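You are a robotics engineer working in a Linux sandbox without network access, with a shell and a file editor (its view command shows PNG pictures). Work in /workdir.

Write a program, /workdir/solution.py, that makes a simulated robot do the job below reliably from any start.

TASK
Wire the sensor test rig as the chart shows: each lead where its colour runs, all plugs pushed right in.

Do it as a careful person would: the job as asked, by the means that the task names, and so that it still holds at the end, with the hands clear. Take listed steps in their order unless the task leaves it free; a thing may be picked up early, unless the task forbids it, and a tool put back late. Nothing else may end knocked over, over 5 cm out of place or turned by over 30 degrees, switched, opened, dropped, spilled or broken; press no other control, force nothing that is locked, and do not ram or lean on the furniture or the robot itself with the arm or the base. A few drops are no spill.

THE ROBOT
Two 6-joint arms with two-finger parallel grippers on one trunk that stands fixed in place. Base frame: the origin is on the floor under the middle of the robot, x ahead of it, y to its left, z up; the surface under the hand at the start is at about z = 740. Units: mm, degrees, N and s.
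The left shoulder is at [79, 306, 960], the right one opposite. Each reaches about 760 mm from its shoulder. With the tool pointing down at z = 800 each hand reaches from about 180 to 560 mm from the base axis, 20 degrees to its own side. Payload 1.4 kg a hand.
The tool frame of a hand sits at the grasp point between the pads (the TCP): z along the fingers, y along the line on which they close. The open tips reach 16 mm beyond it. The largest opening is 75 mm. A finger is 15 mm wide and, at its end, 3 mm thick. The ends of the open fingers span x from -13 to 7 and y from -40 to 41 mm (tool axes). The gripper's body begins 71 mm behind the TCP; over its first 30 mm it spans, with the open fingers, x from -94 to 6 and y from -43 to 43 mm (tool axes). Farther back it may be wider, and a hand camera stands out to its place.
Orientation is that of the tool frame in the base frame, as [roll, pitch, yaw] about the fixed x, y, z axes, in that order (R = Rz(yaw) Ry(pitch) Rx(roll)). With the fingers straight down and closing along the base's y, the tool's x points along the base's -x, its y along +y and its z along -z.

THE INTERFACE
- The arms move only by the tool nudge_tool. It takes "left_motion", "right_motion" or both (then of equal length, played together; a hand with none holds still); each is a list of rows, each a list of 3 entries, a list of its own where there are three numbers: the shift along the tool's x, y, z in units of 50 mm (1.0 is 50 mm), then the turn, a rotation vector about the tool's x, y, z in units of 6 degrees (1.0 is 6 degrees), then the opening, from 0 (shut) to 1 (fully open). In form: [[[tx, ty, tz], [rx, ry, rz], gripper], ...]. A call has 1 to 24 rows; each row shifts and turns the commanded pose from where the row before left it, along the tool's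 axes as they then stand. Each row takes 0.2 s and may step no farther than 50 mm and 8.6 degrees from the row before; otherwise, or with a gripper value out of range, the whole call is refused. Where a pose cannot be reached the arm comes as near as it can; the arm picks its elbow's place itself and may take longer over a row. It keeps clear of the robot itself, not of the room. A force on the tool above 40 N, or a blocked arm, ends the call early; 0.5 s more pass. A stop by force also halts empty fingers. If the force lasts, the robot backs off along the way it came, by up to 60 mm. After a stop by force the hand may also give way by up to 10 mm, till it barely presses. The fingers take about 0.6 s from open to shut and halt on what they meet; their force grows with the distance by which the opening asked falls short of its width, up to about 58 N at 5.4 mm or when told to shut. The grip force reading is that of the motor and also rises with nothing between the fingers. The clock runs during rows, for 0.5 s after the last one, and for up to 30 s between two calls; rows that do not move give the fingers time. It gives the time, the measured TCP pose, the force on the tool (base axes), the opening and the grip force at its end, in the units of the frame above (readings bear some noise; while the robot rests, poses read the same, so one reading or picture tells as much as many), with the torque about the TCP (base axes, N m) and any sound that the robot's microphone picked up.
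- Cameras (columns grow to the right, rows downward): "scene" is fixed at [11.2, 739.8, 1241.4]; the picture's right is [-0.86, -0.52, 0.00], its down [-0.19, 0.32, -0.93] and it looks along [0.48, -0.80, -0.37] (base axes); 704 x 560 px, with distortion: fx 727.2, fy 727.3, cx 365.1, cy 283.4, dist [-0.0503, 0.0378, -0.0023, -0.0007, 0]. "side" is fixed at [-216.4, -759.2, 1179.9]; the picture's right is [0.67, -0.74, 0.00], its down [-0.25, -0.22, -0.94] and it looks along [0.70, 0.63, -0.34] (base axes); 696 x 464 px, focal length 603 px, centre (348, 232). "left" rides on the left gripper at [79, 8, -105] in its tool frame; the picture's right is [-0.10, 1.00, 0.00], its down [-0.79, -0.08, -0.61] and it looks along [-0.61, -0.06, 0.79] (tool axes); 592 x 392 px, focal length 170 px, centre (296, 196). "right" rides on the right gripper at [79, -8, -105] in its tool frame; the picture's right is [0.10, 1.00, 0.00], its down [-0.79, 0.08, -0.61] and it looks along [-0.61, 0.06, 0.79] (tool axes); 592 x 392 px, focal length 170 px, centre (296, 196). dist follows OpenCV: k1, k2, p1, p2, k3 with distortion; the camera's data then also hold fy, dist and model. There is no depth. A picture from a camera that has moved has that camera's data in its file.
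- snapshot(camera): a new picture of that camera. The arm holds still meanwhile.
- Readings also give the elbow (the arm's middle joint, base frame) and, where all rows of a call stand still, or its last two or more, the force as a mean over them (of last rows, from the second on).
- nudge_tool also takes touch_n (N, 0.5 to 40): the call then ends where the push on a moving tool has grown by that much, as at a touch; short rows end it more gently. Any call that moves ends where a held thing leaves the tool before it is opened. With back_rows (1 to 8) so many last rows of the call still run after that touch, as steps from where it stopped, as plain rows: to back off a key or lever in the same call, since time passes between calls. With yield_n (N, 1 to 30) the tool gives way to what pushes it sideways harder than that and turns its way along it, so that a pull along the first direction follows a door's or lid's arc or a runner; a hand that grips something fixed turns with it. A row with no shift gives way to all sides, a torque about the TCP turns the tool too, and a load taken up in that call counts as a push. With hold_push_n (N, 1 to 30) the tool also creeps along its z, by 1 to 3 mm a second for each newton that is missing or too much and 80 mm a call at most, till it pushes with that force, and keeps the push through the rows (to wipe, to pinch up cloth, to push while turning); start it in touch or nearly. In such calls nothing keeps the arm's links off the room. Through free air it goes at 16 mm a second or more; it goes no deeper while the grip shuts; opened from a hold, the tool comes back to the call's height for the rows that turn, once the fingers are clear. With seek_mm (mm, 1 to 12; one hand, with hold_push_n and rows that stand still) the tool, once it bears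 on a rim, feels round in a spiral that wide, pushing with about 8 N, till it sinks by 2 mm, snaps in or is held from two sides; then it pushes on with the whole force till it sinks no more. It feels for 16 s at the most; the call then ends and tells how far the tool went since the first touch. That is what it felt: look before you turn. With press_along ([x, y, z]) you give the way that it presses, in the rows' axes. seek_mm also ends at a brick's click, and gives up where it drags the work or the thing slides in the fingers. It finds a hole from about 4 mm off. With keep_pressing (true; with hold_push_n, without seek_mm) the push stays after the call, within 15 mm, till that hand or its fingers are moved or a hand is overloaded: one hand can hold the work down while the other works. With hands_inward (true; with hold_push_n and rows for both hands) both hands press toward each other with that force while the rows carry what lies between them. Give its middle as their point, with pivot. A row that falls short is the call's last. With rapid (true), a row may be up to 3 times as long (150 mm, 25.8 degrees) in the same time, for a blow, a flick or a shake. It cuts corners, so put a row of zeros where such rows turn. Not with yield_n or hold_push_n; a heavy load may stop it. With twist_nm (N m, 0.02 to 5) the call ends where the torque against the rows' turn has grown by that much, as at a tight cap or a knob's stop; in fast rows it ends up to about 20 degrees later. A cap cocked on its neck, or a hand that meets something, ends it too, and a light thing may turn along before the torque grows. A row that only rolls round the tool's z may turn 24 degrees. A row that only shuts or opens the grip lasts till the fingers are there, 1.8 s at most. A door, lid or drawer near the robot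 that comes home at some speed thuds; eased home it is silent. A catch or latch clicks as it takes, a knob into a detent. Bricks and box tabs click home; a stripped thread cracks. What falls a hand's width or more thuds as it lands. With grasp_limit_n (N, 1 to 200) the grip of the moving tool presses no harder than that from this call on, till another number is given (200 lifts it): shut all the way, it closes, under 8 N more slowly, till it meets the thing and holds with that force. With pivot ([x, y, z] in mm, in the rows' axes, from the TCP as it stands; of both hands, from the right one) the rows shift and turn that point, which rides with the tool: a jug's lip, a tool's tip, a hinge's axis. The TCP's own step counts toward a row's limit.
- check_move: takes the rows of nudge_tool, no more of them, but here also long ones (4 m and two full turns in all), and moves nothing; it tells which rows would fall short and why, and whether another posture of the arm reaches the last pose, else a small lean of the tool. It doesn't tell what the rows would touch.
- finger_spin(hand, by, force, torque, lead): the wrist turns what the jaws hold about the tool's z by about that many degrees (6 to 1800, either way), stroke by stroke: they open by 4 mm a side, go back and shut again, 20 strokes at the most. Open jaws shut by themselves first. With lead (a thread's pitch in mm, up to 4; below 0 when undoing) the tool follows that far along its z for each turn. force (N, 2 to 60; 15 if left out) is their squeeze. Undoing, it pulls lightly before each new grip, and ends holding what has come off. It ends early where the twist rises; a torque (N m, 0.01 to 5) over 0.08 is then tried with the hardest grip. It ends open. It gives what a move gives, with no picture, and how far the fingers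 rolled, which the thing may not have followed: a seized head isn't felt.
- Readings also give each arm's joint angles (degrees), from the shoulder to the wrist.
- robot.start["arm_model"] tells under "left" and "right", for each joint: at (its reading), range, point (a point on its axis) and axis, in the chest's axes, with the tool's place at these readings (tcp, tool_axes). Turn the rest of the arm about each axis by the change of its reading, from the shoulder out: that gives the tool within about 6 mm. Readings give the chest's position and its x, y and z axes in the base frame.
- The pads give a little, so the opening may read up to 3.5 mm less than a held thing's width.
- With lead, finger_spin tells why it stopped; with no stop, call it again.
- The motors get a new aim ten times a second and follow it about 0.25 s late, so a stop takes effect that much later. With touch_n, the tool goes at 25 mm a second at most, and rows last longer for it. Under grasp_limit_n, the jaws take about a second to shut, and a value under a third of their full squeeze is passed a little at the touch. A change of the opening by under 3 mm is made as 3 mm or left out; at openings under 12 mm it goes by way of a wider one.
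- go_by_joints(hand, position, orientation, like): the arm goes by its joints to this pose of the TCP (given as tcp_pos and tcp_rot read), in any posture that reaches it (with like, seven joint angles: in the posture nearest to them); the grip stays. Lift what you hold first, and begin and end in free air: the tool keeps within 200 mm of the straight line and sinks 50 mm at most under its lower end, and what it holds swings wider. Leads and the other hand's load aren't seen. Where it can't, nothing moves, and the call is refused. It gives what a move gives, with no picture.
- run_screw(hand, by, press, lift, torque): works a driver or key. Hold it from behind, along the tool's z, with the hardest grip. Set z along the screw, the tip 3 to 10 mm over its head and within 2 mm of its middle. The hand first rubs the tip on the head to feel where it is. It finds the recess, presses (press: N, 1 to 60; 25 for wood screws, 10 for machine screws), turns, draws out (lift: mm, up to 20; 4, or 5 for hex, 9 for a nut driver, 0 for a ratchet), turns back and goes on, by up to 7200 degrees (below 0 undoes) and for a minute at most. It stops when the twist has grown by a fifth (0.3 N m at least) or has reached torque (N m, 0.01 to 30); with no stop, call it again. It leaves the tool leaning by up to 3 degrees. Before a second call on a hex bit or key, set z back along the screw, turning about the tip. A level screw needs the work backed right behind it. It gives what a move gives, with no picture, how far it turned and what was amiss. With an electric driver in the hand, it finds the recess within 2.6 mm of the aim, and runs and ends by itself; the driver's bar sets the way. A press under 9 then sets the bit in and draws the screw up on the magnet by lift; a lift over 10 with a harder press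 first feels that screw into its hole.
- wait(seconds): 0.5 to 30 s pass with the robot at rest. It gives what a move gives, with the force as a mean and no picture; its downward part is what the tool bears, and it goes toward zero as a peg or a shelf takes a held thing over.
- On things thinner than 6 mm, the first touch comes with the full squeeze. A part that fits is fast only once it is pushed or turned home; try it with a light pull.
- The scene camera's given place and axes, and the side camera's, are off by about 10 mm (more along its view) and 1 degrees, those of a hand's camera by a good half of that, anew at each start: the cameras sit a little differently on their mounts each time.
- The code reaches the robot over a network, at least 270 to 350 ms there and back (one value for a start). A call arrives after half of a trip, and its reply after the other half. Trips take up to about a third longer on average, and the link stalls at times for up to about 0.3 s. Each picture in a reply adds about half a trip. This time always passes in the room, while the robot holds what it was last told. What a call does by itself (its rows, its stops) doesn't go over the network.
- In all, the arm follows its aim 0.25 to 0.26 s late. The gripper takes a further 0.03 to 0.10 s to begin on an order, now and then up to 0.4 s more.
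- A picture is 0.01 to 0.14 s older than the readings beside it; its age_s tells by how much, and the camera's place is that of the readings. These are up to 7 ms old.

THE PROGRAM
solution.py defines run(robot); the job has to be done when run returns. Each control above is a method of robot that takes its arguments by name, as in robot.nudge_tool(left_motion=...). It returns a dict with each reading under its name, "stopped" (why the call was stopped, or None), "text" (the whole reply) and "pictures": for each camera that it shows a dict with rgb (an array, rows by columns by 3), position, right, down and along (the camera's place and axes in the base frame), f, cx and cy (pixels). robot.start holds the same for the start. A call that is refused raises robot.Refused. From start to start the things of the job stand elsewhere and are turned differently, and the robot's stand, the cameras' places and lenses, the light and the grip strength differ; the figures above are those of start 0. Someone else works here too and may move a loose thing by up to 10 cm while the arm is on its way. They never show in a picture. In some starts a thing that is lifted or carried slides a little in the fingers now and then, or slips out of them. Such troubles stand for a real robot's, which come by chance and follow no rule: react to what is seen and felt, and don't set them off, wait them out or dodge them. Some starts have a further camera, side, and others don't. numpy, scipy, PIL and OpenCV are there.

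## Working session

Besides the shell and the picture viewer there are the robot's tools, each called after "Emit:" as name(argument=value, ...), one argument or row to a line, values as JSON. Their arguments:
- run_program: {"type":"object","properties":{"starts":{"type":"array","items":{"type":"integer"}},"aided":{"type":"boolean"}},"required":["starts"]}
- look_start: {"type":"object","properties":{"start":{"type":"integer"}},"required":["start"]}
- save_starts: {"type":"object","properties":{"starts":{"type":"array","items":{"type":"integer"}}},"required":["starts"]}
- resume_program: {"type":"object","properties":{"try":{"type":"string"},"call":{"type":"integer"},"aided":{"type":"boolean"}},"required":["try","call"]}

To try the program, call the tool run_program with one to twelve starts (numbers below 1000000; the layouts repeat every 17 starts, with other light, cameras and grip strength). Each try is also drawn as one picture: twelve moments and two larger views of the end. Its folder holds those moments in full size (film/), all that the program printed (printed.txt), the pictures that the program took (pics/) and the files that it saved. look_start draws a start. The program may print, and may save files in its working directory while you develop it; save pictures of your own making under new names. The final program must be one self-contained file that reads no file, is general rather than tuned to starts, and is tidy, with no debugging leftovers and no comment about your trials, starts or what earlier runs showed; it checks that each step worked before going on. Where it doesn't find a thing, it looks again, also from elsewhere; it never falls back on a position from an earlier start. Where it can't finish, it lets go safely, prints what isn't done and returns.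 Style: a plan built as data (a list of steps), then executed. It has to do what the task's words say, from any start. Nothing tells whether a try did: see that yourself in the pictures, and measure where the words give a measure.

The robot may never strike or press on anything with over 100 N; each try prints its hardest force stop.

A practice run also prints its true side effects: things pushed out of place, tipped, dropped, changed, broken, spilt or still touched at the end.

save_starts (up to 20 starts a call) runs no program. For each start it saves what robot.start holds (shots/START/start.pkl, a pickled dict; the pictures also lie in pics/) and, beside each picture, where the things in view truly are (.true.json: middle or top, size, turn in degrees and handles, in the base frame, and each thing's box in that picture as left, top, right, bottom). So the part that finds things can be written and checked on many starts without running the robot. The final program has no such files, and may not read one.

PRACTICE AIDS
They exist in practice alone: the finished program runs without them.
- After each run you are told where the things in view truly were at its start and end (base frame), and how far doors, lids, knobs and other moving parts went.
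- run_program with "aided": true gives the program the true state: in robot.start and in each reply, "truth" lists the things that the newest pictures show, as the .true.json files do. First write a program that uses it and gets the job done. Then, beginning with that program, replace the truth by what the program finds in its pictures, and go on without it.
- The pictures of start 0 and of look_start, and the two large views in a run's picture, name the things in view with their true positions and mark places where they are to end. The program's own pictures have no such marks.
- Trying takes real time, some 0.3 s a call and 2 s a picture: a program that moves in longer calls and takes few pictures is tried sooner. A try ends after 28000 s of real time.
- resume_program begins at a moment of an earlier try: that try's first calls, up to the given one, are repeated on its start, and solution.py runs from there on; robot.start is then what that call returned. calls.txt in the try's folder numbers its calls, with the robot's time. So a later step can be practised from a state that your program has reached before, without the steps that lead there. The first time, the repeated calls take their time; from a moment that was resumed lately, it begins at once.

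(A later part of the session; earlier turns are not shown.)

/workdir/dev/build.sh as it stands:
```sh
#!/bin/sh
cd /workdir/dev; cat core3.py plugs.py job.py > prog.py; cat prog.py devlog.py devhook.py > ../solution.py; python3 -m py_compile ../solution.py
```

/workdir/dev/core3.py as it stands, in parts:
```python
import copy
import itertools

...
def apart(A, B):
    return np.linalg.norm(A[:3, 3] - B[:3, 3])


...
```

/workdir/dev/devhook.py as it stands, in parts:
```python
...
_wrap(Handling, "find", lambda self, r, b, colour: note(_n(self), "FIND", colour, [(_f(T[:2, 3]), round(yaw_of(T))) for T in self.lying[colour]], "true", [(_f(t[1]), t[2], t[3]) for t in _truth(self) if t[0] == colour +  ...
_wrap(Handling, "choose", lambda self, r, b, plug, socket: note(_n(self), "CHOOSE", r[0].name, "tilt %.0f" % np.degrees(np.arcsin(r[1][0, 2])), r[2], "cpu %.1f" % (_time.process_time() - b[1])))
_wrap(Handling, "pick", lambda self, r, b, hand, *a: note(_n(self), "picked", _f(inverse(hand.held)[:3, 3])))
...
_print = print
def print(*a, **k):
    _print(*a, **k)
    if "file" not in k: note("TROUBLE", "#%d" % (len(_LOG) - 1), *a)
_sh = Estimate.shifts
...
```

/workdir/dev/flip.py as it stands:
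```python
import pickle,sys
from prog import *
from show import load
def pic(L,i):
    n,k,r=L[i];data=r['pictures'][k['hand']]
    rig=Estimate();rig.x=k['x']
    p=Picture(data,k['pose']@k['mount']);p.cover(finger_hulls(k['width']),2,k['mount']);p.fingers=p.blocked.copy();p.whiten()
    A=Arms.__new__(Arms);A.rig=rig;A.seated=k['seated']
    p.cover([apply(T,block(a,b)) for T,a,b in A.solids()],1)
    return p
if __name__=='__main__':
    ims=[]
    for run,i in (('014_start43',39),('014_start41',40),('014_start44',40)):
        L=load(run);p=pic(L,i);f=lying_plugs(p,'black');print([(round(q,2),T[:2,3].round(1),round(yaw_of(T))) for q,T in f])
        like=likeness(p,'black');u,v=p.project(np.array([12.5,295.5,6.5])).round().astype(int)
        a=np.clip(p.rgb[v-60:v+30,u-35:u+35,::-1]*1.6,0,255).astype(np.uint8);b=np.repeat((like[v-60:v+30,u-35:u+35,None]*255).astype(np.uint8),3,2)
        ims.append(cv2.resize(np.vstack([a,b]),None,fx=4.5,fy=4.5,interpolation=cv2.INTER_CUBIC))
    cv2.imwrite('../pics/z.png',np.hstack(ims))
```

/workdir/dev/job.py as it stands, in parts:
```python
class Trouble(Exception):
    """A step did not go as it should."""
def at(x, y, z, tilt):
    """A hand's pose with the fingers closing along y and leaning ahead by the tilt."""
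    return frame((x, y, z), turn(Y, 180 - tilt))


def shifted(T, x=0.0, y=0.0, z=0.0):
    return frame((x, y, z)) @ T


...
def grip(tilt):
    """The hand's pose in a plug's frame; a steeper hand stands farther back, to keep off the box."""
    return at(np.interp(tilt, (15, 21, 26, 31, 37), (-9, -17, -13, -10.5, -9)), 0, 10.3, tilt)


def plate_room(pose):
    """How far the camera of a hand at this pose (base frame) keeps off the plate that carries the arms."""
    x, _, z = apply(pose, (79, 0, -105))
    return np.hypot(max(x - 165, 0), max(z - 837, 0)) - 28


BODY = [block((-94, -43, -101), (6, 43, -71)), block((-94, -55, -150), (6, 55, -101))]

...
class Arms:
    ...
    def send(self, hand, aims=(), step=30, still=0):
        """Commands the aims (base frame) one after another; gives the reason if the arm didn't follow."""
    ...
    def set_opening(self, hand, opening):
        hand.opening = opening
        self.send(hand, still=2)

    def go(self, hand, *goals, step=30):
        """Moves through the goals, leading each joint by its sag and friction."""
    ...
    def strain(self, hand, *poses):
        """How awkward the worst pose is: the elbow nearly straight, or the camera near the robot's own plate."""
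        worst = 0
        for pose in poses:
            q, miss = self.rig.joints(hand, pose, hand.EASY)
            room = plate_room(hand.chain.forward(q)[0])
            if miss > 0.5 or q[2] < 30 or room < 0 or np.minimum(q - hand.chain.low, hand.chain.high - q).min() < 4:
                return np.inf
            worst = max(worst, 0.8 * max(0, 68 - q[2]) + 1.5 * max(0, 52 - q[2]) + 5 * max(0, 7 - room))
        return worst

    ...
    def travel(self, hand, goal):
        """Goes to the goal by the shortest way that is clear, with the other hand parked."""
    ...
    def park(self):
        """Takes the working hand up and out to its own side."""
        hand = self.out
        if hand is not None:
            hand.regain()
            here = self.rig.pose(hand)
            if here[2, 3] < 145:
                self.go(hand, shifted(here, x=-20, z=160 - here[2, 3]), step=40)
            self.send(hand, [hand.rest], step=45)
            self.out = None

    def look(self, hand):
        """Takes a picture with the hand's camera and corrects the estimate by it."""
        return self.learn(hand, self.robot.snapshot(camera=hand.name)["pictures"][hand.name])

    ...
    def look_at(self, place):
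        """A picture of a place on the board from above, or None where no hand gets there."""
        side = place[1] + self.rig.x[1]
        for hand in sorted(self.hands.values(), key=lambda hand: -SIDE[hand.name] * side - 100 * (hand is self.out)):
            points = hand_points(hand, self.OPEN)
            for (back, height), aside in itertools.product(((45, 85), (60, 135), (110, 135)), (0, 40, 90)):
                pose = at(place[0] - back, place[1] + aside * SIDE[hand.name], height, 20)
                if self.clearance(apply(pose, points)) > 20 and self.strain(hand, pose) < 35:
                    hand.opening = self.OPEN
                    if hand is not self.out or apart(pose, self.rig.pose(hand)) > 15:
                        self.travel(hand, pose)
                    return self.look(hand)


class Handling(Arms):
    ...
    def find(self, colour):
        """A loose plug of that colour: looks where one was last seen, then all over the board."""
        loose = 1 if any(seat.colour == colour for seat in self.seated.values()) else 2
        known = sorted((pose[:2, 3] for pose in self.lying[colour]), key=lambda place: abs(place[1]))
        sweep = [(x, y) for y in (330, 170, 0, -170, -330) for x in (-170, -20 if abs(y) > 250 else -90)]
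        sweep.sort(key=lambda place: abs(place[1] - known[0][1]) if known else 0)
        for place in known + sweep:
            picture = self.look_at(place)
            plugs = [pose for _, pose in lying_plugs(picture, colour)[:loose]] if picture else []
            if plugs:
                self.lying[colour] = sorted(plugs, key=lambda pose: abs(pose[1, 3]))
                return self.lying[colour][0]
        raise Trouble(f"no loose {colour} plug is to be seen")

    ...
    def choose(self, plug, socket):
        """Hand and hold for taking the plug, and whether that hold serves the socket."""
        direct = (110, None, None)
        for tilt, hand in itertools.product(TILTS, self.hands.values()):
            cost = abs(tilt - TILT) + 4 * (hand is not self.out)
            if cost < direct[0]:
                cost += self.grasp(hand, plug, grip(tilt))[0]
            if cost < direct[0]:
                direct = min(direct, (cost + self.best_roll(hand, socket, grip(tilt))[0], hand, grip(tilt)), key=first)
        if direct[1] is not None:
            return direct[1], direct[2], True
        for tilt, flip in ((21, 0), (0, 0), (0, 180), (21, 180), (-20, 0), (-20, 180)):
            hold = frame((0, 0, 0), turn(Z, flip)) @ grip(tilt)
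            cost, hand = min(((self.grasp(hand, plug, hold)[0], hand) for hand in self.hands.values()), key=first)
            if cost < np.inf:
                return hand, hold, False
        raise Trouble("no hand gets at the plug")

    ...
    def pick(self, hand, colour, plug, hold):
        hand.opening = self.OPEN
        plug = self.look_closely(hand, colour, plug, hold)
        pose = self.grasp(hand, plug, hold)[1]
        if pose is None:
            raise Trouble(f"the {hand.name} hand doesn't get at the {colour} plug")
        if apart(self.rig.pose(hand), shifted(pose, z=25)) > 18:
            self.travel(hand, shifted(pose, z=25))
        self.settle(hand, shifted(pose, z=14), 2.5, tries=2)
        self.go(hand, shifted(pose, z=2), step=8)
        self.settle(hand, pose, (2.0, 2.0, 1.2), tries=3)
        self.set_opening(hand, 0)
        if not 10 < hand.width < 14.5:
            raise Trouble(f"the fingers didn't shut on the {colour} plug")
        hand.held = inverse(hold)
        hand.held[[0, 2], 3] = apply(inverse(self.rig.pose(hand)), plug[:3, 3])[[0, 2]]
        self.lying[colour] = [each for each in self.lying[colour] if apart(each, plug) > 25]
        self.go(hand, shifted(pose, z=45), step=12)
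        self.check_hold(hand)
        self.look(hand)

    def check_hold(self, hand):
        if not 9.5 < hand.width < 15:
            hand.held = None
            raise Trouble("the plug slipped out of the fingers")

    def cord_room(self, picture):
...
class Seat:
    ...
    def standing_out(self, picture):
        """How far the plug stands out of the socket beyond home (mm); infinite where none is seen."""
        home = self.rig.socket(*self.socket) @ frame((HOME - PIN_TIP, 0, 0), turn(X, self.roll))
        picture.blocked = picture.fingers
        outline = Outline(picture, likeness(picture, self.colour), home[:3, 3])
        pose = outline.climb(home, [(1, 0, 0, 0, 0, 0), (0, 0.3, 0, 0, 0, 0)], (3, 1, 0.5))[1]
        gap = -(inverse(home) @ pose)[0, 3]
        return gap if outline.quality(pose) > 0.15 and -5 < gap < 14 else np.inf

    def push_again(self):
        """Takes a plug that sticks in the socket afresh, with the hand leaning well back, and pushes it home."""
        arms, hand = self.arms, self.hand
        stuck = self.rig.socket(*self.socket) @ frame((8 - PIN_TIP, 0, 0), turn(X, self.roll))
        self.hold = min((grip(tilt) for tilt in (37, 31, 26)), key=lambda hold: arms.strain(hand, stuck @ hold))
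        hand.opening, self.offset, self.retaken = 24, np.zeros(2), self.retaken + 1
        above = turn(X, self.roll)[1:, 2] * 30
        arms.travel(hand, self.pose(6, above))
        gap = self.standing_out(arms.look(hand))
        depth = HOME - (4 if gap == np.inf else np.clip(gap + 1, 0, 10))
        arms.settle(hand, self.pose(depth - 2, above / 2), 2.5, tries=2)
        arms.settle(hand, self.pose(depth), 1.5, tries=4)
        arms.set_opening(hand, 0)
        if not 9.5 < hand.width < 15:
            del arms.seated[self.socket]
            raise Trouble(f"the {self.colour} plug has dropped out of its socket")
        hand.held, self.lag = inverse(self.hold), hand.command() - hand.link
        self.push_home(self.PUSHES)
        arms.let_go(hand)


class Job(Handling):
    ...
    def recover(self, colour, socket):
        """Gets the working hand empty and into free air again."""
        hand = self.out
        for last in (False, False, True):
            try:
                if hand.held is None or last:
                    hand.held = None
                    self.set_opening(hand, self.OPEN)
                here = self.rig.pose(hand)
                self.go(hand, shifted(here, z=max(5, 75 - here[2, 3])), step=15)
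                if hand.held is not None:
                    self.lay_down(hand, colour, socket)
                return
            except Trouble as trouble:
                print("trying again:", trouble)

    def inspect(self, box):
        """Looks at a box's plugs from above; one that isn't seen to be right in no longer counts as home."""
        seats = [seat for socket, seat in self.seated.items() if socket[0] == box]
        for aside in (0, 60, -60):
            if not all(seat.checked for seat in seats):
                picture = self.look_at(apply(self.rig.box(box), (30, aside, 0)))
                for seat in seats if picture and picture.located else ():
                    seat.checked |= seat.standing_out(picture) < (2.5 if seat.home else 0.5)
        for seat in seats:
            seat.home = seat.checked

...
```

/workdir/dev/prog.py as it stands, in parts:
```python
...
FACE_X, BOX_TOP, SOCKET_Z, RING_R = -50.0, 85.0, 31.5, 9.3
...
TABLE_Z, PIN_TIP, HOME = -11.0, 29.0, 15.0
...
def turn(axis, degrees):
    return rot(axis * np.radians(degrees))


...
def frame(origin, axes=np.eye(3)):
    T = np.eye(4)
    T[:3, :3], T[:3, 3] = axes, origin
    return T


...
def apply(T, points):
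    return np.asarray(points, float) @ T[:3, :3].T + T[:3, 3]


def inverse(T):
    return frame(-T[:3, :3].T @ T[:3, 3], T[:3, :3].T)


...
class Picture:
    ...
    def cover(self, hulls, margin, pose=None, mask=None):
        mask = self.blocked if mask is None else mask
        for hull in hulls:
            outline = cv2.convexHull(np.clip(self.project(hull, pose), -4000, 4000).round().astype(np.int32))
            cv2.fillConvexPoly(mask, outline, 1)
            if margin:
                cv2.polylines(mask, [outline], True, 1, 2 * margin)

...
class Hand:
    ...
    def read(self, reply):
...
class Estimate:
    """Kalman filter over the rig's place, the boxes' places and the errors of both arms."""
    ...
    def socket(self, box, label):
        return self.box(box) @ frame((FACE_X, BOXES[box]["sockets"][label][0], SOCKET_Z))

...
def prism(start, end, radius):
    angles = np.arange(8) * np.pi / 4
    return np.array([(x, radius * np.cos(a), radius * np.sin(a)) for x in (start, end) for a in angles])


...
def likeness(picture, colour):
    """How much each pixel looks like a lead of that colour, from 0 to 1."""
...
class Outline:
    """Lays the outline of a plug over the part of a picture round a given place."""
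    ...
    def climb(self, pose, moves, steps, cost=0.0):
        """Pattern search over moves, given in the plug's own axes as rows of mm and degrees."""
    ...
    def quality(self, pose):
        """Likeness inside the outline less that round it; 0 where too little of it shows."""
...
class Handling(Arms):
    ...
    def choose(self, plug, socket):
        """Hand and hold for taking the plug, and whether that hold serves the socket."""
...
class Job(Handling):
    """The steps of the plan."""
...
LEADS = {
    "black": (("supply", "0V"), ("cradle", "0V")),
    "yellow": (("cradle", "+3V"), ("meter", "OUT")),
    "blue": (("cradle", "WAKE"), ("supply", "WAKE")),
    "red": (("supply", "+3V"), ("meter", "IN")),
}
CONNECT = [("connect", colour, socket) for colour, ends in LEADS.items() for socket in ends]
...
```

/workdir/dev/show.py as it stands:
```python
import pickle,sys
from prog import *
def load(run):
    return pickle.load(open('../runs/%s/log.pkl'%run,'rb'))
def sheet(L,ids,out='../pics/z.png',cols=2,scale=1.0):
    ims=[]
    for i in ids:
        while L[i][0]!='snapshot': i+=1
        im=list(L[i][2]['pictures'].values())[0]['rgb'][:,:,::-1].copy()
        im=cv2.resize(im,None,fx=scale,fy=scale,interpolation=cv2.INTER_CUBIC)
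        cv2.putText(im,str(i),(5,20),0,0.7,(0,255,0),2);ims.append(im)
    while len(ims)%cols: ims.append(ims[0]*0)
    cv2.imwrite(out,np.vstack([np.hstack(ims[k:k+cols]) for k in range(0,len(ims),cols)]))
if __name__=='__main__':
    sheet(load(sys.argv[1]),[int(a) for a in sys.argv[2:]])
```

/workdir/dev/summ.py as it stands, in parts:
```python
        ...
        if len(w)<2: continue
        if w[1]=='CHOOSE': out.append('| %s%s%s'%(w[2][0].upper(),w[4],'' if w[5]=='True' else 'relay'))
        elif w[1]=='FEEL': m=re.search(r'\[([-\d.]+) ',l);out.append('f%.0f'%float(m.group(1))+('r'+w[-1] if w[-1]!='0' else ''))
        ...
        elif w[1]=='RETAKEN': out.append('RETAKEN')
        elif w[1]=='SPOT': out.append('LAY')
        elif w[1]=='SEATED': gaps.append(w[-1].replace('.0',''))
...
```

View /workdir/pics/z.png

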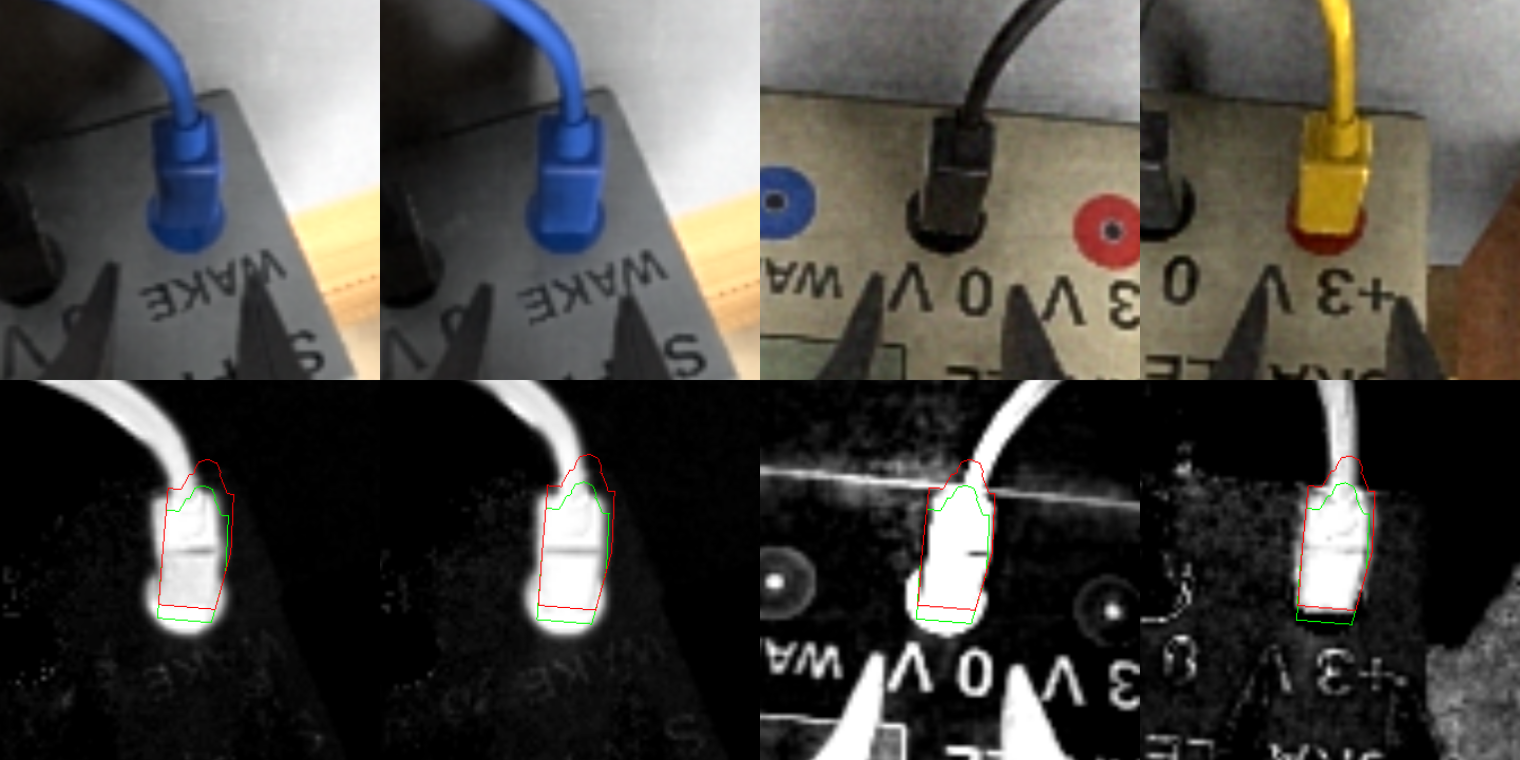

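```bash
cd /workdir/dev; cat > gap2.py <<'E'
import pickle,sys,glob,re,os
from multiprocessing import Pool
from prog import *
from show import load
from flip import pic
def measure(p,rig,sock,colour,roll,mask,moves):
    S=rig.socket(*sock);home=S@frame((HOME-PIN_TIP,0,0),turn(X,roll))
    p.blocked=p.fingers.copy()
    if mask: p.cover([apply(S,prism(0,0,RING_R+1))],1)
    o=Outline(p,likeness(p,colour),home[:3,3])
    pose=o.climb(home@frame((-3,0,0)),moves,(3,1,0.5))[1]
    return -(inverse(home)@pose)[0,3],o.quality(pose)
A=[(1,0,0,0,0,0),(0,.3,0,0,0,0)];B=A+[(0,-.25,0,0,0,1)]
def one(run):
    L=load(run);out=[];N=open('../runs/%s/notes.txt'%run).read()
    for m in re.finditer(r"#(\d+) SEATED (\w+) (\(.*\)) (\S+)",N):
        i=int(m[1]);sock=eval(m[3]);k=L[i][1]
        if sock not in k['seated']: continue
        p=pic(L,i);rig=Estimate();rig.x=k['x'];colour,roll=k['seated'][sock]
        home=any(int(h)<i for h in re.findall(r"#(\d+) HOME "+re.escape(m[3]),N))
        out.append((run,i,colour,home,float(m[4]),*measure(p,rig,sock,colour,roll,1,A),*measure(p,rig,sock,colour,roll,1,B)))
    return out
if __name__=='__main__':
    runs=[os.path.basename(d) for a in sys.argv[1:] for d in glob.glob('../runs/%s_*'%a)]
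    R=sum(Pool(2).map(one,runs),[])
    for c in LEADS:
        g=np.array([r[4:] for r in R if r[3] and r[2]==c]);print(c,len(g),'old inf',np.isinf(g[:,0]).sum(),[np.percentile(g[:,k],[0,10,50,90,100]).round(2).tolist() for k in (1,3,4)])
    for r in R:
        if not r[3] or r[7]>2 or r[8]<0.2: print(r[:4],np.round(r[4:],2))
E
OMP_NUM_THREADS=1 python3 gap2.py 014 016 012 013
```

```text
black 43 old inf 4 [[-1.0, -0.5, 0.5, 1.0, 1.5], [-1.0, -0.5, 0.5, 1.0, 1.5], [0.12, 0.19, 0.38, 0.53, 0.54]]
yellow 35 old inf 0 [[-0.5, 0.0, 0.5, 0.5, 1.0], [-0.5, 0.0, 0.5, 0.5, 1.0], [0.64, 0.67, 0.72, 0.77, 0.79]]
blue 37 old inf 0 [[-0.0, -0.0, 0.5, 1.0, 1.5], [-0.0, -0.0, 0.5, 1.0, 1.5], [0.77, 0.79, 0.83, 0.86, 0.89]]
red 40 old inf 0 [[-0.0, 0.5, 1.0, 1.55, 7.0], [-2.0, 0.5, 1.0, 1.5, 7.5], [0.66, 0.69, 0.75, 0.78, 0.8]]
('014_start38', 188, 'black', True) [  inf -0.    0.19 -0.5   0.19]
('014_start38', 190, 'black', True) [  inf  1.    0.06 -1.    0.18]
('014_start34', 190, 'black', True) [  inf -1.    0.15 -1.    0.15]
('014_start34', 192, 'black', True) [-1.5   1.5   0.17  1.5   0.17]
('014_start44', 66, 'black', False) [4.   4.5  0.88 5.   0.87]
('014_start44', 95, 'yellow', False) [6.   7.5  0.68 7.5  0.68]
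('014_start44', 216, 'black', True) [-2.  -1.   0.2 -1.   0.2]
('016_start3', 160, 'yellow', False) [7.   9.   0.84 8.5  0.85]
('016_start8', 264, 'blue', False) [-0.5   4.    0.72  5.    0.73]
('016_start8', 275, 'blue', False) [4.   4.5  0.75 5.   0.76]
('016_start8', 350, 'black', True) [ inf 0.5  0.12 0.5  0.12]
('016_start8', 350, 'red', True) [1.5  7.   0.75 7.5  0.76]
('016_start8', 352, 'red', True) [-1.   1.5  0.7  2.   0.7]
('016_start1', 187, 'yellow', False) [3.   5.   0.74 5.   0.75]
('012_start24', 5, 'red', False) [-2.5   7.    0.73  7.5   0.74]
('012_start24', 16, 'black', False) [-1.5  -0.    0.28  0.    0.28]
('012_start24', 16, 'blue', False) [-1.5   0.5   0.85  0.5   0.85]
('013_start30', 5, 'yellow', False) [5.   5.   0.69 4.5  0.74]
('013_start30', 15, 'black', False) [-1.5   1.    0.43  0.5   0.42]
```

```bash
cd /workdir/dev; python3 - <<'E'
s=open('job.py').read()
def rep(a,b,n=1):
    global s
    assert s.count(a)>=1,a
    s=s.replace(a,b)
rep(s[s.index('def plate_room(pose):'):s.index('BODY = [')],'''def body_room(pose):
    """How far the camera of a hand at this pose (base frame) keeps off the arms' roots and their plate."""
    x, y, z = apply(pose, (79, 0, -105))
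    return min(np.hypot(max(x - 165, 0), max(z - 837, 0)) - 28, np.hypot(x - 79, abs(y) - 306) - 84)


''')
rep('plate_room','body_room')
rep("or the camera near the robot's own plate","or the camera near the robot's own body")
rep('''                self.go(hand, shifted(here, x=-20, z=160 - here[2, 3]), step=40)
            self.send(hand, [hand.rest], step=45)
''','''                self.go(hand, shifted(here, x=np.clip(-100 - here[0, 3], -20, 20), z=160 - here[2, 3]), step=40)
            if self.send(hand, [hand.rest], step=45):
                self.send(hand, [shifted(hand.aim, x=40), hand.rest], step=45)
''')
rep('''                    if hand is not self.out or apart(pose, self.rig.pose(hand)) > 15:
                        self.travel(hand, pose)
                    return self.look(hand)
''','''                    if hand is not self.out or apart(pose, self.rig.pose(hand)) > 15:
                        with contextlib.suppress(Trouble):
                            self.travel(hand, pose)
                    return self.look(hand)
''')
rep('''        sweep = [(x, y) for y in (330, 170, 0, -170, -330) for x in (-170, -20 if abs(y) > 250 else -90)]
        sweep.sort(key=lambda place: abs(place[1] - known[0][1]) if known else 0)
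''','''        sweep = [(x, y) for y in (330, 170, 0, -170, -330) for x in (-40 if abs(y) > 250 else -70, -130)]
        near = known[0][1] if known else self.rig.pose(self.out)[1, 3] if self.out else 0
        sweep.sort(key=lambda place: abs(place[1] - near))
''')
rep('''        for tilt, flip in ((21, 0), (0, 0), (0, 180), (21, 180), (-20, 0), (-20, 180)):
            hold = frame((0, 0, 0), turn(Z, flip)) @ grip(tilt)
            cost, hand''','''        ways = [(tilt, turn(Z, flip)) for flip in (0, 180) for tilt in (21, 10, 0, -20)]
        by_body = [frame((0, 0, 0), flip) @ grip(tilt) for tilt, flip in ways]
        by_cord = [frame((x, 0, 0), flip) @ at(0, 0, 10.3, tilt) for x in (-40, -55) for tilt, flip in ways]
        for hold in by_body + by_cord:
            cost, hand''')
rep('''        if not 10 < hand.width < 14.5:
            raise Trouble(f"the fingers didn't shut on the {colour} plug")
        hand.held = inverse(hold)
''','''        hand.held = inverse(hold)
        self.check_hold(hand)
''')
rep('''        if not 9.5 < hand.width < 15:
            hand.held = None
            raise Trouble("the plug slipped out of the fingers")
''','''        by_cord = inverse(hand.held)[0, 3] < -30
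        if not (0.3 if by_cord else 9.5) < hand.width < 15:
            hand.held = None
            raise Trouble("the plug isn't between the fingers")
''')
rep('''        home = self.rig.socket(*self.socket) @ frame((HOME - PIN_TIP, 0, 0), turn(X, self.roll))
        picture.blocked = picture.fingers
        outline = Outline(picture, likeness(picture, self.colour), home[:3, 3])
        pose = outline.climb(home, [(1, 0, 0, 0, 0, 0), (0, 0.3, 0, 0, 0, 0)], (3, 1, 0.5))[1]
        gap = -(inverse(home) @ pose)[0, 3]
        return gap if outline.quality(pose) > 0.15 and -5 < gap < 14 else np.inf
''','''        socket = self.rig.socket(*self.socket)
        home = socket @ frame((HOME - PIN_TIP, 0, 0), turn(X, self.roll))
        picture.blocked = picture.fingers.copy()
        picture.cover([apply(socket, prism(0, 0, RING_R + 1))], 1)
        outline = Outline(picture, likeness(picture, self.colour), home[:3, 3])
        pose = outline.climb(home @ frame(-3 * X), [(1, 0, 0, 0, 0, 0), (0, 0.3, 0, 0, 0, 0)], (3, 1, 0.5))[1]
        gap = -(inverse(home) @ pose)[0, 3]
        return gap if outline.quality(pose) > 0.11 and -4 < gap < 14 else np.inf
''')
rep("depth = HOME - (4 if gap == np.inf else np.clip(gap + 1, 0, 10))","depth = HOME - (6 if gap == np.inf else np.clip(gap + 1, 4, 10))")
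rep("seat.standing_out(picture) < (2.5 if seat.home else 0.5)","seat.standing_out(picture) < 2.5")
rep('''                if hand.held is None or last:
                    hand.held = None
                    self.set_opening(hand, self.OPEN)
''','''                if hand.held is None or last:
                    hand.held = None
                    self.set_opening(hand, self.OPEN)
                else:
                    self.check_hold(hand)
''')
open('job.py','w').write(s)
s=open('core3.py').read()
s=s.replace('import copy\n','import contextlib\nimport copy\n')
open('core3.py','w').write(s)
E
sh build.sh; cat mock.py | head -50
```

```text
import prog as P, pickle, sys, time
from prog import *
lay={0:(460,-160),1:(463,-175),2:(460,-10),3:(510,40),4:(461,-93),5:(409,-22),7:(410,-160),8:(558,-72),9:(410,-110),11:(460,-47),16:(510,-60),55:(397,-22)}
class Fake:
    Refused=RuntimeError
    def __init__(s,k):
        s.start=pickle.load(open('../shots/2/start.pkl','rb'));s.h={n:Hand(n,s.start) for n in SIDE};s.reply=dict(s.start);s.t=0;s.calls=0;s.bad=[];s.minc=99
    def nudge_tool(s,**kw):
        (k,rows),=kw.items();n=k.split('_')[0];h=s.h[n];s.t+=0.95+0.2*len(rows);s.calls+=1
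        pts=hand_points(s.job.hands[n],max(12,rows[0][2]*75))
        for sh,sp,g in rows:
            assert np.linalg.norm(sh)<=1 and np.linalg.norm(sp)*6<=8.6
            h.aim=h.aim@frame(np.array(sh)*50,rot(np.radians(np.array(sp)*6)));h.q,m=h.chain.solve(h.aim,h.q)
            T=h.chain.forward(h.q)[0];c=apply(T,(79,0,-105))
            if m>1: s.bad.append(('reach',s.calls,round(m)))
            if plate_room(T)<-1: s.bad.append(('plate',s.calls))
            G=shifted(T,*-s.job.rig.x[:3]);cl=s.job.clearance(apply(G,pts))
            if cl<5 and not(-106<G[0,3]<-60 and abs(G[1,3])<200): s.bad.append(('hit',s.calls,round(cl),G[:3,3].round().tolist()))
        s.reply.update({n+'_tcp_pos':T[:3,3],n+'_tcp_rot':Rotation.from_matrix(T[:3,:3]).as_euler('xyz',degrees=True),n+'_joint angles':np.insert(h.q,2,0),n+'_gripper_width':max(12,g*75),'stopped':None,'text':''})
        return s.reply
Hand.SLACK=Hand.SLACK*0;Hand.PLAY=Hand.PLAY*0
for k in ([int(a) for a in sys.argv[1:]] or lay):
    r=Fake(k);J=Job(r);r.job=J;J.rig.x[:]=0;J.rig.x[:3]=*lay[k],751
    loose={c:[frame((15,y,6.5)) for y in ys] for c,ys in dict(red=(375,335),black=(295,255),yellow=(-255,-295),blue=(-335,-375)).items()}
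    J.lying={c:list(v) for c,v in loose.items()};log=[]
    def look(hand):
        r.t+=0.7;p=Picture(dict(rgb=np.full((392,592,3),160,np.uint8),f=170,cx=296,cy=196),J.rig.pose(hand)@hand.mount);p.cover(finger_hulls(hand.width),2,hand.mount);p.located=True;p.fingers=p.blocked;return p
    J.look=look
    P.lying_plugs=lambda p,c:[(0.6,T) for T in loose[c] if p.shows(p.project(T[:3,3][None]))[0] and apart(T,p.pose)<360]
    Seat.feel=lambda s:(J.go(s.hand,s.pose(15)),log.append('r%d/e%d'%(s.roll,s.hand.q[2])),9)[2];Seat.push_home=lambda s,p:setattr(s,'home',True);Seat.standing_out=lambda *a:0
    pk,ld=J.pick,J.lay_down
    def pick(h,c,plug,hold): pk(h,c,plug,hold);loose[c]=[T for T in loose[c] if apart(T,plug)>10];log.append('%s%s%d/l%d/e%d'%(c[:3],h.name[0].upper(),round(np.degrees(np.arcsin(hold[0,2]))),round(np.degrees(np.arcsin(J.rig.pose(h)[2,1]))),h.q[2]))
    def lay_down(h,c,s): ld(h,c,s);loose[c].append(J.lying[c][-1]);log.append('lay(%d,%d,%d)'%(*loose[c][-1][:2,3],yaw_of(loose[c][-1])))
    rec=J.recover
    J.pick,J.lay_down,J.recover=pick,lay_down,lambda c,s:(log.append('!'),rec(c,s))
    for n,h in J.hands.items(): J.send(h,[h.rest])
    t0=time.time()
    for name,*a in PLAN[1:]:
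        try: getattr(J,name)(*a)
        except Trouble as e: log.append('FAIL '+str(e))
    print(k,' '.join(log),'| t %.0f calls %d cpu %.0f'%(r.t,r.calls,time.time()-t0),r.bad[:6],flush=True)
```

```bash
cd /workdir/dev; sed -i 's/plate_room/body_room/' mock.py; cat > feas.py <<'E'
import pickle,sys,types,collections
from multiprocessing import Pool
from prog import *
lay={7:(410,-160),5:(409,-22),2:(460,-10),8:(558,-72)}
def one(k):
    r=types.SimpleNamespace(start=pickle.load(open('../shots/2/start.pkl','rb')));J=Job(r);J.rig.x[:]=0;J.rig.x[:3]=*lay[k],751
    rng=np.random.default_rng(k);C=collections.Counter();bad=[]
    for t in range(50):
        n=rng.integers(0,8);J.seated={s:types.SimpleNamespace(colour=c) for _,c,s in CONNECT[:n]}
        yaw=rng.normal(0,28);x=-51-29*np.cos(np.radians(yaw))-abs(rng.normal(0,10));y=rng.uniform(-215,215)
        try:
            h,hold,d=J.choose(frame((x,y,6.5),turn(Z,yaw)),CONNECT[n][2]);C['direct' if d else 'cord' if hold[0,3]<-30 else 'relay']+=1
        except Trouble: C['none']+=1;bad.append((int(x),int(y),int(yaw),int(n)))
    return k,dict(C),bad[:8]
for r in Pool(2).map(one,lay): print(r)
E
time OMP_NUM_THREADS=1 python3 feas.py
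```

```text
(7, {'cord': 24, 'relay': 4, 'direct': 22}, [])
(5, {'cord': 22, 'direct': 25, 'relay': 3}, [])
(2, {'cord': 18, 'direct': 32}, [])
(8, {'cord': 17, 'direct': 33}, [])
real	1m20.172s
user	2m30.794s
sys	0m0.089s
```

```bash
cd /workdir/dev; python3 - <<'E'
s=open('devhook.py').read()
s=s.replace('''    _print(*a, **k)
    if "file"''','''    if "file" in k or str(a[0]).startswith(("not ", "CRASH")): _print(*a, **k)
    if "file"''')
s=s.replace('''"tilt %.0f" % np.degrees(np.arcsin(r[1][0, 2])), r[2],''','''"tilt %.0f" % np.degrees(np.arcsin(r[1][0, 2])), r[2] or ("cord" if r[1][0, 3] < -30 else False),''')
open('devhook.py','w').write(s)
s=open('summ.py').read()
s=s.replace("'' if w[5]=='True' else 'relay'","{'True':'','False':'relay','cord':'cord'}[w[5]]").replace("elif w[1]=='SPOT'","elif w[1]=='DROPPED': out.append('DROP')\n        elif 'test drop' in l or 'seek' == w[1].lower(): pass\n        elif w[1]=='SPOT'")
open('summ.py','w').write(s)
E
timeout 500 python3 mock.py 5 7 2>&1 | tail -3 | cut -c1-300; sh build.sh; cat devtest.py >> ../solution.py; python3 -m py_compile ../solution.py; cp prog.py prog_017.py
```

```text
5 blaL21/l-8/e123 r0/e129 blaL21/l0/e123 r-6/e57 yelR21/l8/e123 r0/e130 yelR21/l0/e123 r0/e114 bluR21/l0/e122 r0/e140 bluR21/l0/e119 r6/e59 redL21/l0/e123 r0/e122 redL21/l0/e122 r0/e104 | t 296 calls 134 cpu 5 []
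7 blaL21/l-8/e111 r0/e101 blaR21/l8/e50 r0/e144 yelR21/l8/e114 r0/e143 yelR21/l0/e113 r0/e137 bluR21/l0/e107 r0/e143 bluR21/l0/e100 r0/e98 redL21/l0/e116 r0/e90 redL21/l0/e120 r-6/e69 | t 298 calls 134 cpu 5 []
```

Emit:
run_program(
  starts=[2,3,5,8,4,7],
  aided=true,
)

```text
start 2: the program ran to its end; ended at 1816 s after 873 calls; force stops 17, the hardest at 49 N; side effects: rig cradle tipped; picture: runs/017_start2/film.png
truly, at the start (base frame, mm): red test lead middle [332.0, 345.0, 754.0]; red test plug middle [477.0, 365.0, 757.0], turned 90.0 degrees; red test plug middle [477.0, 325.0, 757.0], turned 90.0 degrees; black test lead middle [332.0, 265.0, 754.0]; black test plug middle [477.0, 285.0, 757.0], turned 90.0 degrees; black test plug middle [477.0, 245.0, 757.0], turned 90.0 degrees; yellow test lead middle [333.0, -285.0, 754.0]; yellow test plug middle [478.0, -265.0, 757.0], turned 90.0 degrees; yellow test plug middle [478.0, -305.0, 757.0], turned 90.0 degrees; blue test lead middle [332.0, -365.0, 754.0]; blue test plug middle [478.0, -345.0, 757.0], turned 90.0 degrees; blue test plug middle [478.0, -385.0, 757.0], turned 90.0 degrees; sensor cradle middle [460.0, -155.0, 800.0], turned -90.0 degrees; current meter middle [460.0, -10.0, 793.0], turned -90.0 degrees; grey parts board middle [365.0, -10.0, 768.0], turned -90.0 degrees; bench supply middle [460.0, 135.0, 793.0], turned -90.0 degrees
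truly, at the end (base frame, mm): red test lead middle [315.0, -24.0, 771.0]; red test plug middle [393.0, -127.0, 758.0], turned -23.0 degrees; red test plug middle [375.0, 49.0, 782.0], turned 177.0 degrees; black test lead middle [299.0, -179.0, 775.0]; black test plug middle [269.0, -412.0, 806.0], turned 156.0 degrees; black test plug middle [335.0, 50.0, 782.0], turned 176.0 degrees; yellow test lead middle [232.0, -214.0, 773.0]; yellow test plug middle [365.0, -157.0, 757.0], turned 129.0 degrees; yellow test plug middle [232.0, -395.0, 805.0], turned 157.0 degrees; blue test lead middle [299.0, -173.0, 765.0]; blue test plug middle [304.0, 31.0, 762.0], turned 132.0 degrees; blue test plug middle [415.0, -356.0, 757.0], turned 8.0 degrees; sensor cradle middle [243.0, -470.0, 789.0], turned -24.0 degrees; bench supply middle [339.0, 114.0, 793.0], turned -3.0 degrees
not sure that the black plug is right in supply 0V
not sure that the black plug is right in cradle 0V
not sure that the yellow plug is right in cradle +3V
not done: the yellow plug isn't in meter OUT
not done: the blue plug isn't in cradle WAKE
not done: the blue plug isn't in supply WAKE
not sure that the red plug is right in supply +3V
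not done: the red plug isn't in meter IN

start 3: the program ran to its end; ended at 1128 s after 578 calls; force stops 20, the hardest at 46 N; side effects: rig supply tipped; rig supply was pushed out of place; picture: runs/017_start3/film.png
truly, at the start (base frame, mm): red test lead middle [382.0, 395.0, 754.0]; red test plug middle [527.0, 415.0, 757.0], turned 90.0 degrees; red test plug middle [527.0, 375.0, 757.0], turned 90.0 degrees; black test lead middle [382.0, 315.0, 754.0]; black test plug middle [527.0, 335.0, 757.0], turned 90.0 degrees; black test plug middle [527.0, 295.0, 757.0], turned 90.0 degrees; yellow test lead middle [383.0, -235.0, 754.0]; yellow test plug middle [528.0, -215.0, 757.0], turned 90.0 degrees; yellow test plug middle [528.0, -255.0, 757.0], turned 90.0 degrees; blue test lead middle [382.0, -315.0, 754.0]; blue test plug middle [528.0, -295.0, 757.0], turned 90.0 degrees; blue test plug middle [528.0, -335.0, 757.0], turned 90.0 degrees; bench supply middle [510.0, 185.0, 793.0], turned -90.0 degrees
truly, at the end (base frame, mm): red test lead middle [300.0, 80.0, 799.0]; red test plug middle [397.0, 84.0, 803.0], turned 56.0 degrees; red test plug middle [412.0, 48.0, 760.0], turned 36.0 degrees; black test lead middle [348.0, 75.0, 807.0]; black test plug middle [418.0, -50.0, 782.0], turned 43.0 degrees; black test plug middle [420.0, 117.0, 803.0], turned 55.0 degrees; yellow test lead middle [364.0, 60.0, 818.0]; yellow test plug middle [447.0, -22.0, 782.0], turned 43.0 degrees; yellow test plug middle [451.0, 16.0, 782.0], turned 89.0 degrees; blue test lead middle [360.0, 94.0, 805.0]; blue test plug middle [388.0, -76.0, 782.0], turned 43.0 degrees; blue test plug middle [443.0, 150.0, 803.0], turned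 -124.0 degrees; bench supply middle [368.0, 153.0, 793.0], turned -124.0 degrees; sensor cradle middle [460.0, -96.0, 799.0], turned -137.0 degrees
not sure that the black plug is right in supply 0V
not sure that the black plug is right in cradle 0V
not sure that the yellow plug is right in cradle +3V
not sure that the yellow plug is right in meter OUT
not sure that the blue plug is right in cradle WAKE
not sure that the blue plug is right in supply WAKE
not sure that the red plug is right in supply +3V
not done: the red plug isn't in meter IN

start 5: the program ran to its end; ended at 1109 s after 615 calls; force stops 1, the hardest at 40 N; side effects: none; picture: runs/017_start5/film.png
truly, at the start (base frame, mm): red test lead middle [275.0, 331.0, 754.0]; red test plug middle [420.0, 353.0, 757.0], turned 91.0 degrees; red test plug middle [421.0, 313.0, 757.0], turned 91.0 degrees; black test lead middle [277.0, 251.0, 754.0]; black test plug middle [421.0, 273.0, 757.0], turned 91.0 degrees; black test plug middle [422.0, 233.0, 757.0], turned 91.0 degrees; yellow test lead middle [286.0, -299.0, 754.0]; yellow test plug middle [431.0, -277.0, 757.0], turned 91.0 degrees; yellow test plug middle [432.0, -317.0, 757.0], turned 91.0 degrees; blue test lead middle [288.0, -379.0, 754.0]; blue test plug middle [432.0, -357.0, 757.0], turned 91.0 degrees; blue test plug middle [433.0, -397.0, 757.0], turned 91.0 degrees; sensor cradle middle [412.0, -167.0, 800.0], turned -89.0 degrees; bench supply middle [407.0, 123.0, 793.0], turned -89.0 degrees; current meter middle [409.0, -22.0, 793.0], turned -89.0 degrees; grey parts board middle [314.0, -24.0, 768.0], turned -89.0 degrees
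truly, at the end (base frame, mm): red test lead middle [225.0, -145.0, 766.0]; red test plug middle [289.0, 5.0, 782.0], turned 125.0 degrees; red test plug middle [342.0, -280.0, 757.0], turned 62.0 degrees; black test lead middle [216.0, -82.0, 760.0]; black test plug middle [352.0, -168.0, 782.0], turned 91.0 degrees; black test plug middle [268.0, 40.0, 782.0], turned 125.0 degrees; yellow test lead middle [204.0, -152.0, 761.0]; yellow test plug middle [351.0, -128.0, 782.0], turned 91.0 degrees; yellow test plug middle [339.0, -169.0, 796.0], turned 94.0 degrees; blue test lead middle [204.0, -100.0, 767.0]; blue test plug middle [353.0, -208.0, 782.0], turned 91.0 degrees; blue test plug middle [246.0, 73.0, 782.0], turned 125.0 degrees; sensor cradle middle [415.0, -167.0, 799.0], turned -89.0 degrees; bench supply middle [320.0, 76.0, 793.0], turned -55.0 degrees
not sure that the black plug is right in cradle 0V
not done: the yellow plug isn't in meter OUT
not done: the red plug isn't in meter IN

start 8: the program ran to its end; ended at 573 s after 330 calls; force stops 0; side effects: none; picture: runs/017_start8/film.png
truly, at the start (base frame, mm): red test lead middle [425.0, 281.0, 754.0]; red test plug middle [570.0, 303.0, 757.0], turned 91.0 degrees; red test plug middle [570.0, 263.0, 757.0], turned 91.0 degrees; black test lead middle [426.0, 201.0, 754.0]; black test plug middle [571.0, 223.0, 757.0], turned 91.0 degrees; black test plug middle [572.0, 183.0, 757.0], turned 91.0 degrees; yellow test lead middle [436.0, -349.0, 754.0]; yellow test plug middle [580.0, -327.0, 757.0], turned 91.0 degrees; yellow test plug middle [581.0, -367.0, 757.0], turned 91.0 degrees; blue test lead middle [437.0, -429.0, 754.0]; blue test plug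 middle [582.0, -407.0, 757.0], turned 91.0 degrees; blue test plug middle [582.0, -447.0, 757.0], turned 91.0 degrees
truly, at the end (base frame, mm): red test lead middle [362.0, 5.0, 765.0]; red test plug middle [498.0, -53.0, 783.0], turned 91.0 degrees; red test plug middle [496.0, 32.0, 783.0], turned 91.0 degrees; black test lead middle [397.0, -74.0, 762.0]; black test plug middle [500.0, -217.0, 783.0], turned 90.0 degrees; black test plug middle [496.0, 72.0, 783.0], turned 91.0 degrees; yellow test lead middle [368.0, -158.0, 762.0]; yellow test plug middle [499.0, -177.0, 783.0], turned 91.0 degrees; yellow test plug middle [499.0, -93.0, 783.0], turned 91.0 degrees; blue test lead middle [414.0, -74.0, 772.0]; blue test plug middle [501.0, -257.0, 783.0], turned 90.0 degrees; blue test plug middle [495.0, 112.0, 783.0], turned 92.0 degrees; sensor cradle middle [563.0, -216.0, 800.0], turned -89.0 degrees

start 4: the program ran to its end; ended at 521 s after 297 calls; force stops 1, the hardest at 40 N; side effects: none; picture: runs/017_start4/film.png
truly, at the start (base frame, mm): red test lead middle [333.0, 262.0, 754.0]; red test plug middle [478.0, 282.0, 757.0], turned 90.0 degrees; red test plug middle [478.0, 242.0, 757.0], turned 90.0 degrees; black test lead middle [333.0, 182.0, 754.0]; black test plug middle [478.0, 202.0, 757.0], turned 90.0 degrees; black test plug middle [478.0, 162.0, 757.0], turned 90.0 degrees; yellow test lead middle [334.0, -368.0, 754.0]; yellow test plug middle [479.0, -348.0, 757.0], turned 90.0 degrees; yellow test plug middle [479.0, -388.0, 757.0], turned 90.0 degrees; blue test lead middle [334.0, -448.0, 754.0]; blue test plug middle [479.0, -428.0, 757.0], turned 90.0 degrees; blue test plug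 middle [479.0, -468.0, 757.0], turned 90.0 degrees; sensor cradle middle [462.0, -238.0, 800.0], turned -90.0 degrees; grey parts board middle [366.0, -93.0, 768.0], turned -90.0 degrees; current meter middle [461.0, -93.0, 793.0], turned -90.0 degrees; bench supply middle [461.0, 52.0, 793.0], turned -90.0 degrees
truly, at the end (base frame, mm): red test lead middle [265.0, -16.0, 765.0]; red test plug middle [400.0, -73.0, 783.0], turned 90.0 degrees; red test plug middle [400.0, 12.0, 783.0], turned 90.0 degrees; black test lead middle [299.0, -94.0, 763.0]; black test plug middle [401.0, -237.0, 783.0], turned 89.0 degrees; black test plug middle [400.0, 52.0, 783.0], turned 91.0 degrees; yellow test lead middle [265.0, -164.0, 762.0]; yellow test plug middle [401.0, -197.0, 783.0], turned 90.0 degrees; yellow test plug middle [400.0, -113.0, 783.0], turned 90.0 degrees; blue test lead middle [307.0, -95.0, 774.0]; blue test plug middle [401.0, -277.0, 783.0], turned 90.0 degrees; blue test plug middle [400.0, 92.0, 783.0], turned 86.0 degrees; sensor cradle middle [463.0, -237.0, 800.0], turned -90.0 degrees; grey parts board middle [367.0, -93.0, 768.0], turned -90.0 degrees; current meter middle [463.0, -93.0, 793.0], turned -90.0 degrees

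start 7: the program ran to its end; ended at 1000 s after 605 calls; force stops 0; side effects: none; picture: runs/017_start7/film.png
truly, at the start (base frame, mm): red test lead middle [282.0, 195.0, 754.0]; red test plug middle [427.0, 215.0, 757.0], turned 90.0 degrees; red test plug middle [427.0, 175.0, 757.0], turned 90.0 degrees; black test lead middle [282.0, 115.0, 754.0]; black test plug middle [427.0, 135.0, 757.0], turned 90.0 degrees; black test plug middle [427.0, 95.0, 757.0], turned 90.0 degrees; yellow test lead middle [283.0, -435.0, 754.0]; yellow test plug middle [428.0, -415.0, 757.0], turned 90.0 degrees; yellow test plug middle [428.0, -455.0, 757.0], turned 90.0 degrees; blue test lead middle [282.0, -515.0, 754.0]; blue test plug middle [428.0, -495.0, 757.0], turned 90.0 degrees; blue test plug middle [428.0, -535.0, 757.0], turned 90.0 degrees; sensor cradle middle [410.0, -305.0, 800.0], turned -90.0 degrees; bench supply middle [410.0, -15.0, 793.0], turned -90.0 degrees; current meter middle [410.0, -160.0, 793.0], turned -90.0 degrees; grey parts board middle [315.0, -160.0, 768.0], turned -90.0 degrees
truly, at the end (base frame, mm): red test lead middle [215.0, -79.0, 765.0]; red test plug middle [348.0, -140.0, 783.0], turned 90.0 degrees; red test plug middle [349.0, -56.0, 783.0], turned 90.0 degrees; black test lead middle [248.0, -159.0, 764.0]; black test plug middle [350.0, -304.0, 783.0], turned 89.0 degrees; black test plug middle [350.0, -16.0, 783.0], turned 91.0 degrees; yellow test lead middle [198.0, -195.0, 762.0]; yellow test plug middle [290.0, -126.0, 759.0], turned 31.0 degrees; yellow test plug middle [350.0, -264.0, 783.0], turned 90.0 degrees; blue test lead middle [257.0, -160.0, 772.0]; blue test plug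 middle [350.0, -344.0, 783.0], turned 89.0 degrees; blue test plug middle [350.0, 24.0, 783.0], turned 91.0 degrees; sensor cradle middle [413.0, -304.0, 800.0], turned -90.0 degrees; current meter middle [413.0, -160.0, 793.0], turned -90.0 degrees; grey parts board middle [317.0, -160.0, 768.0], turned -90.0 degrees
not done: the yellow plug isn't in meter OUT
```

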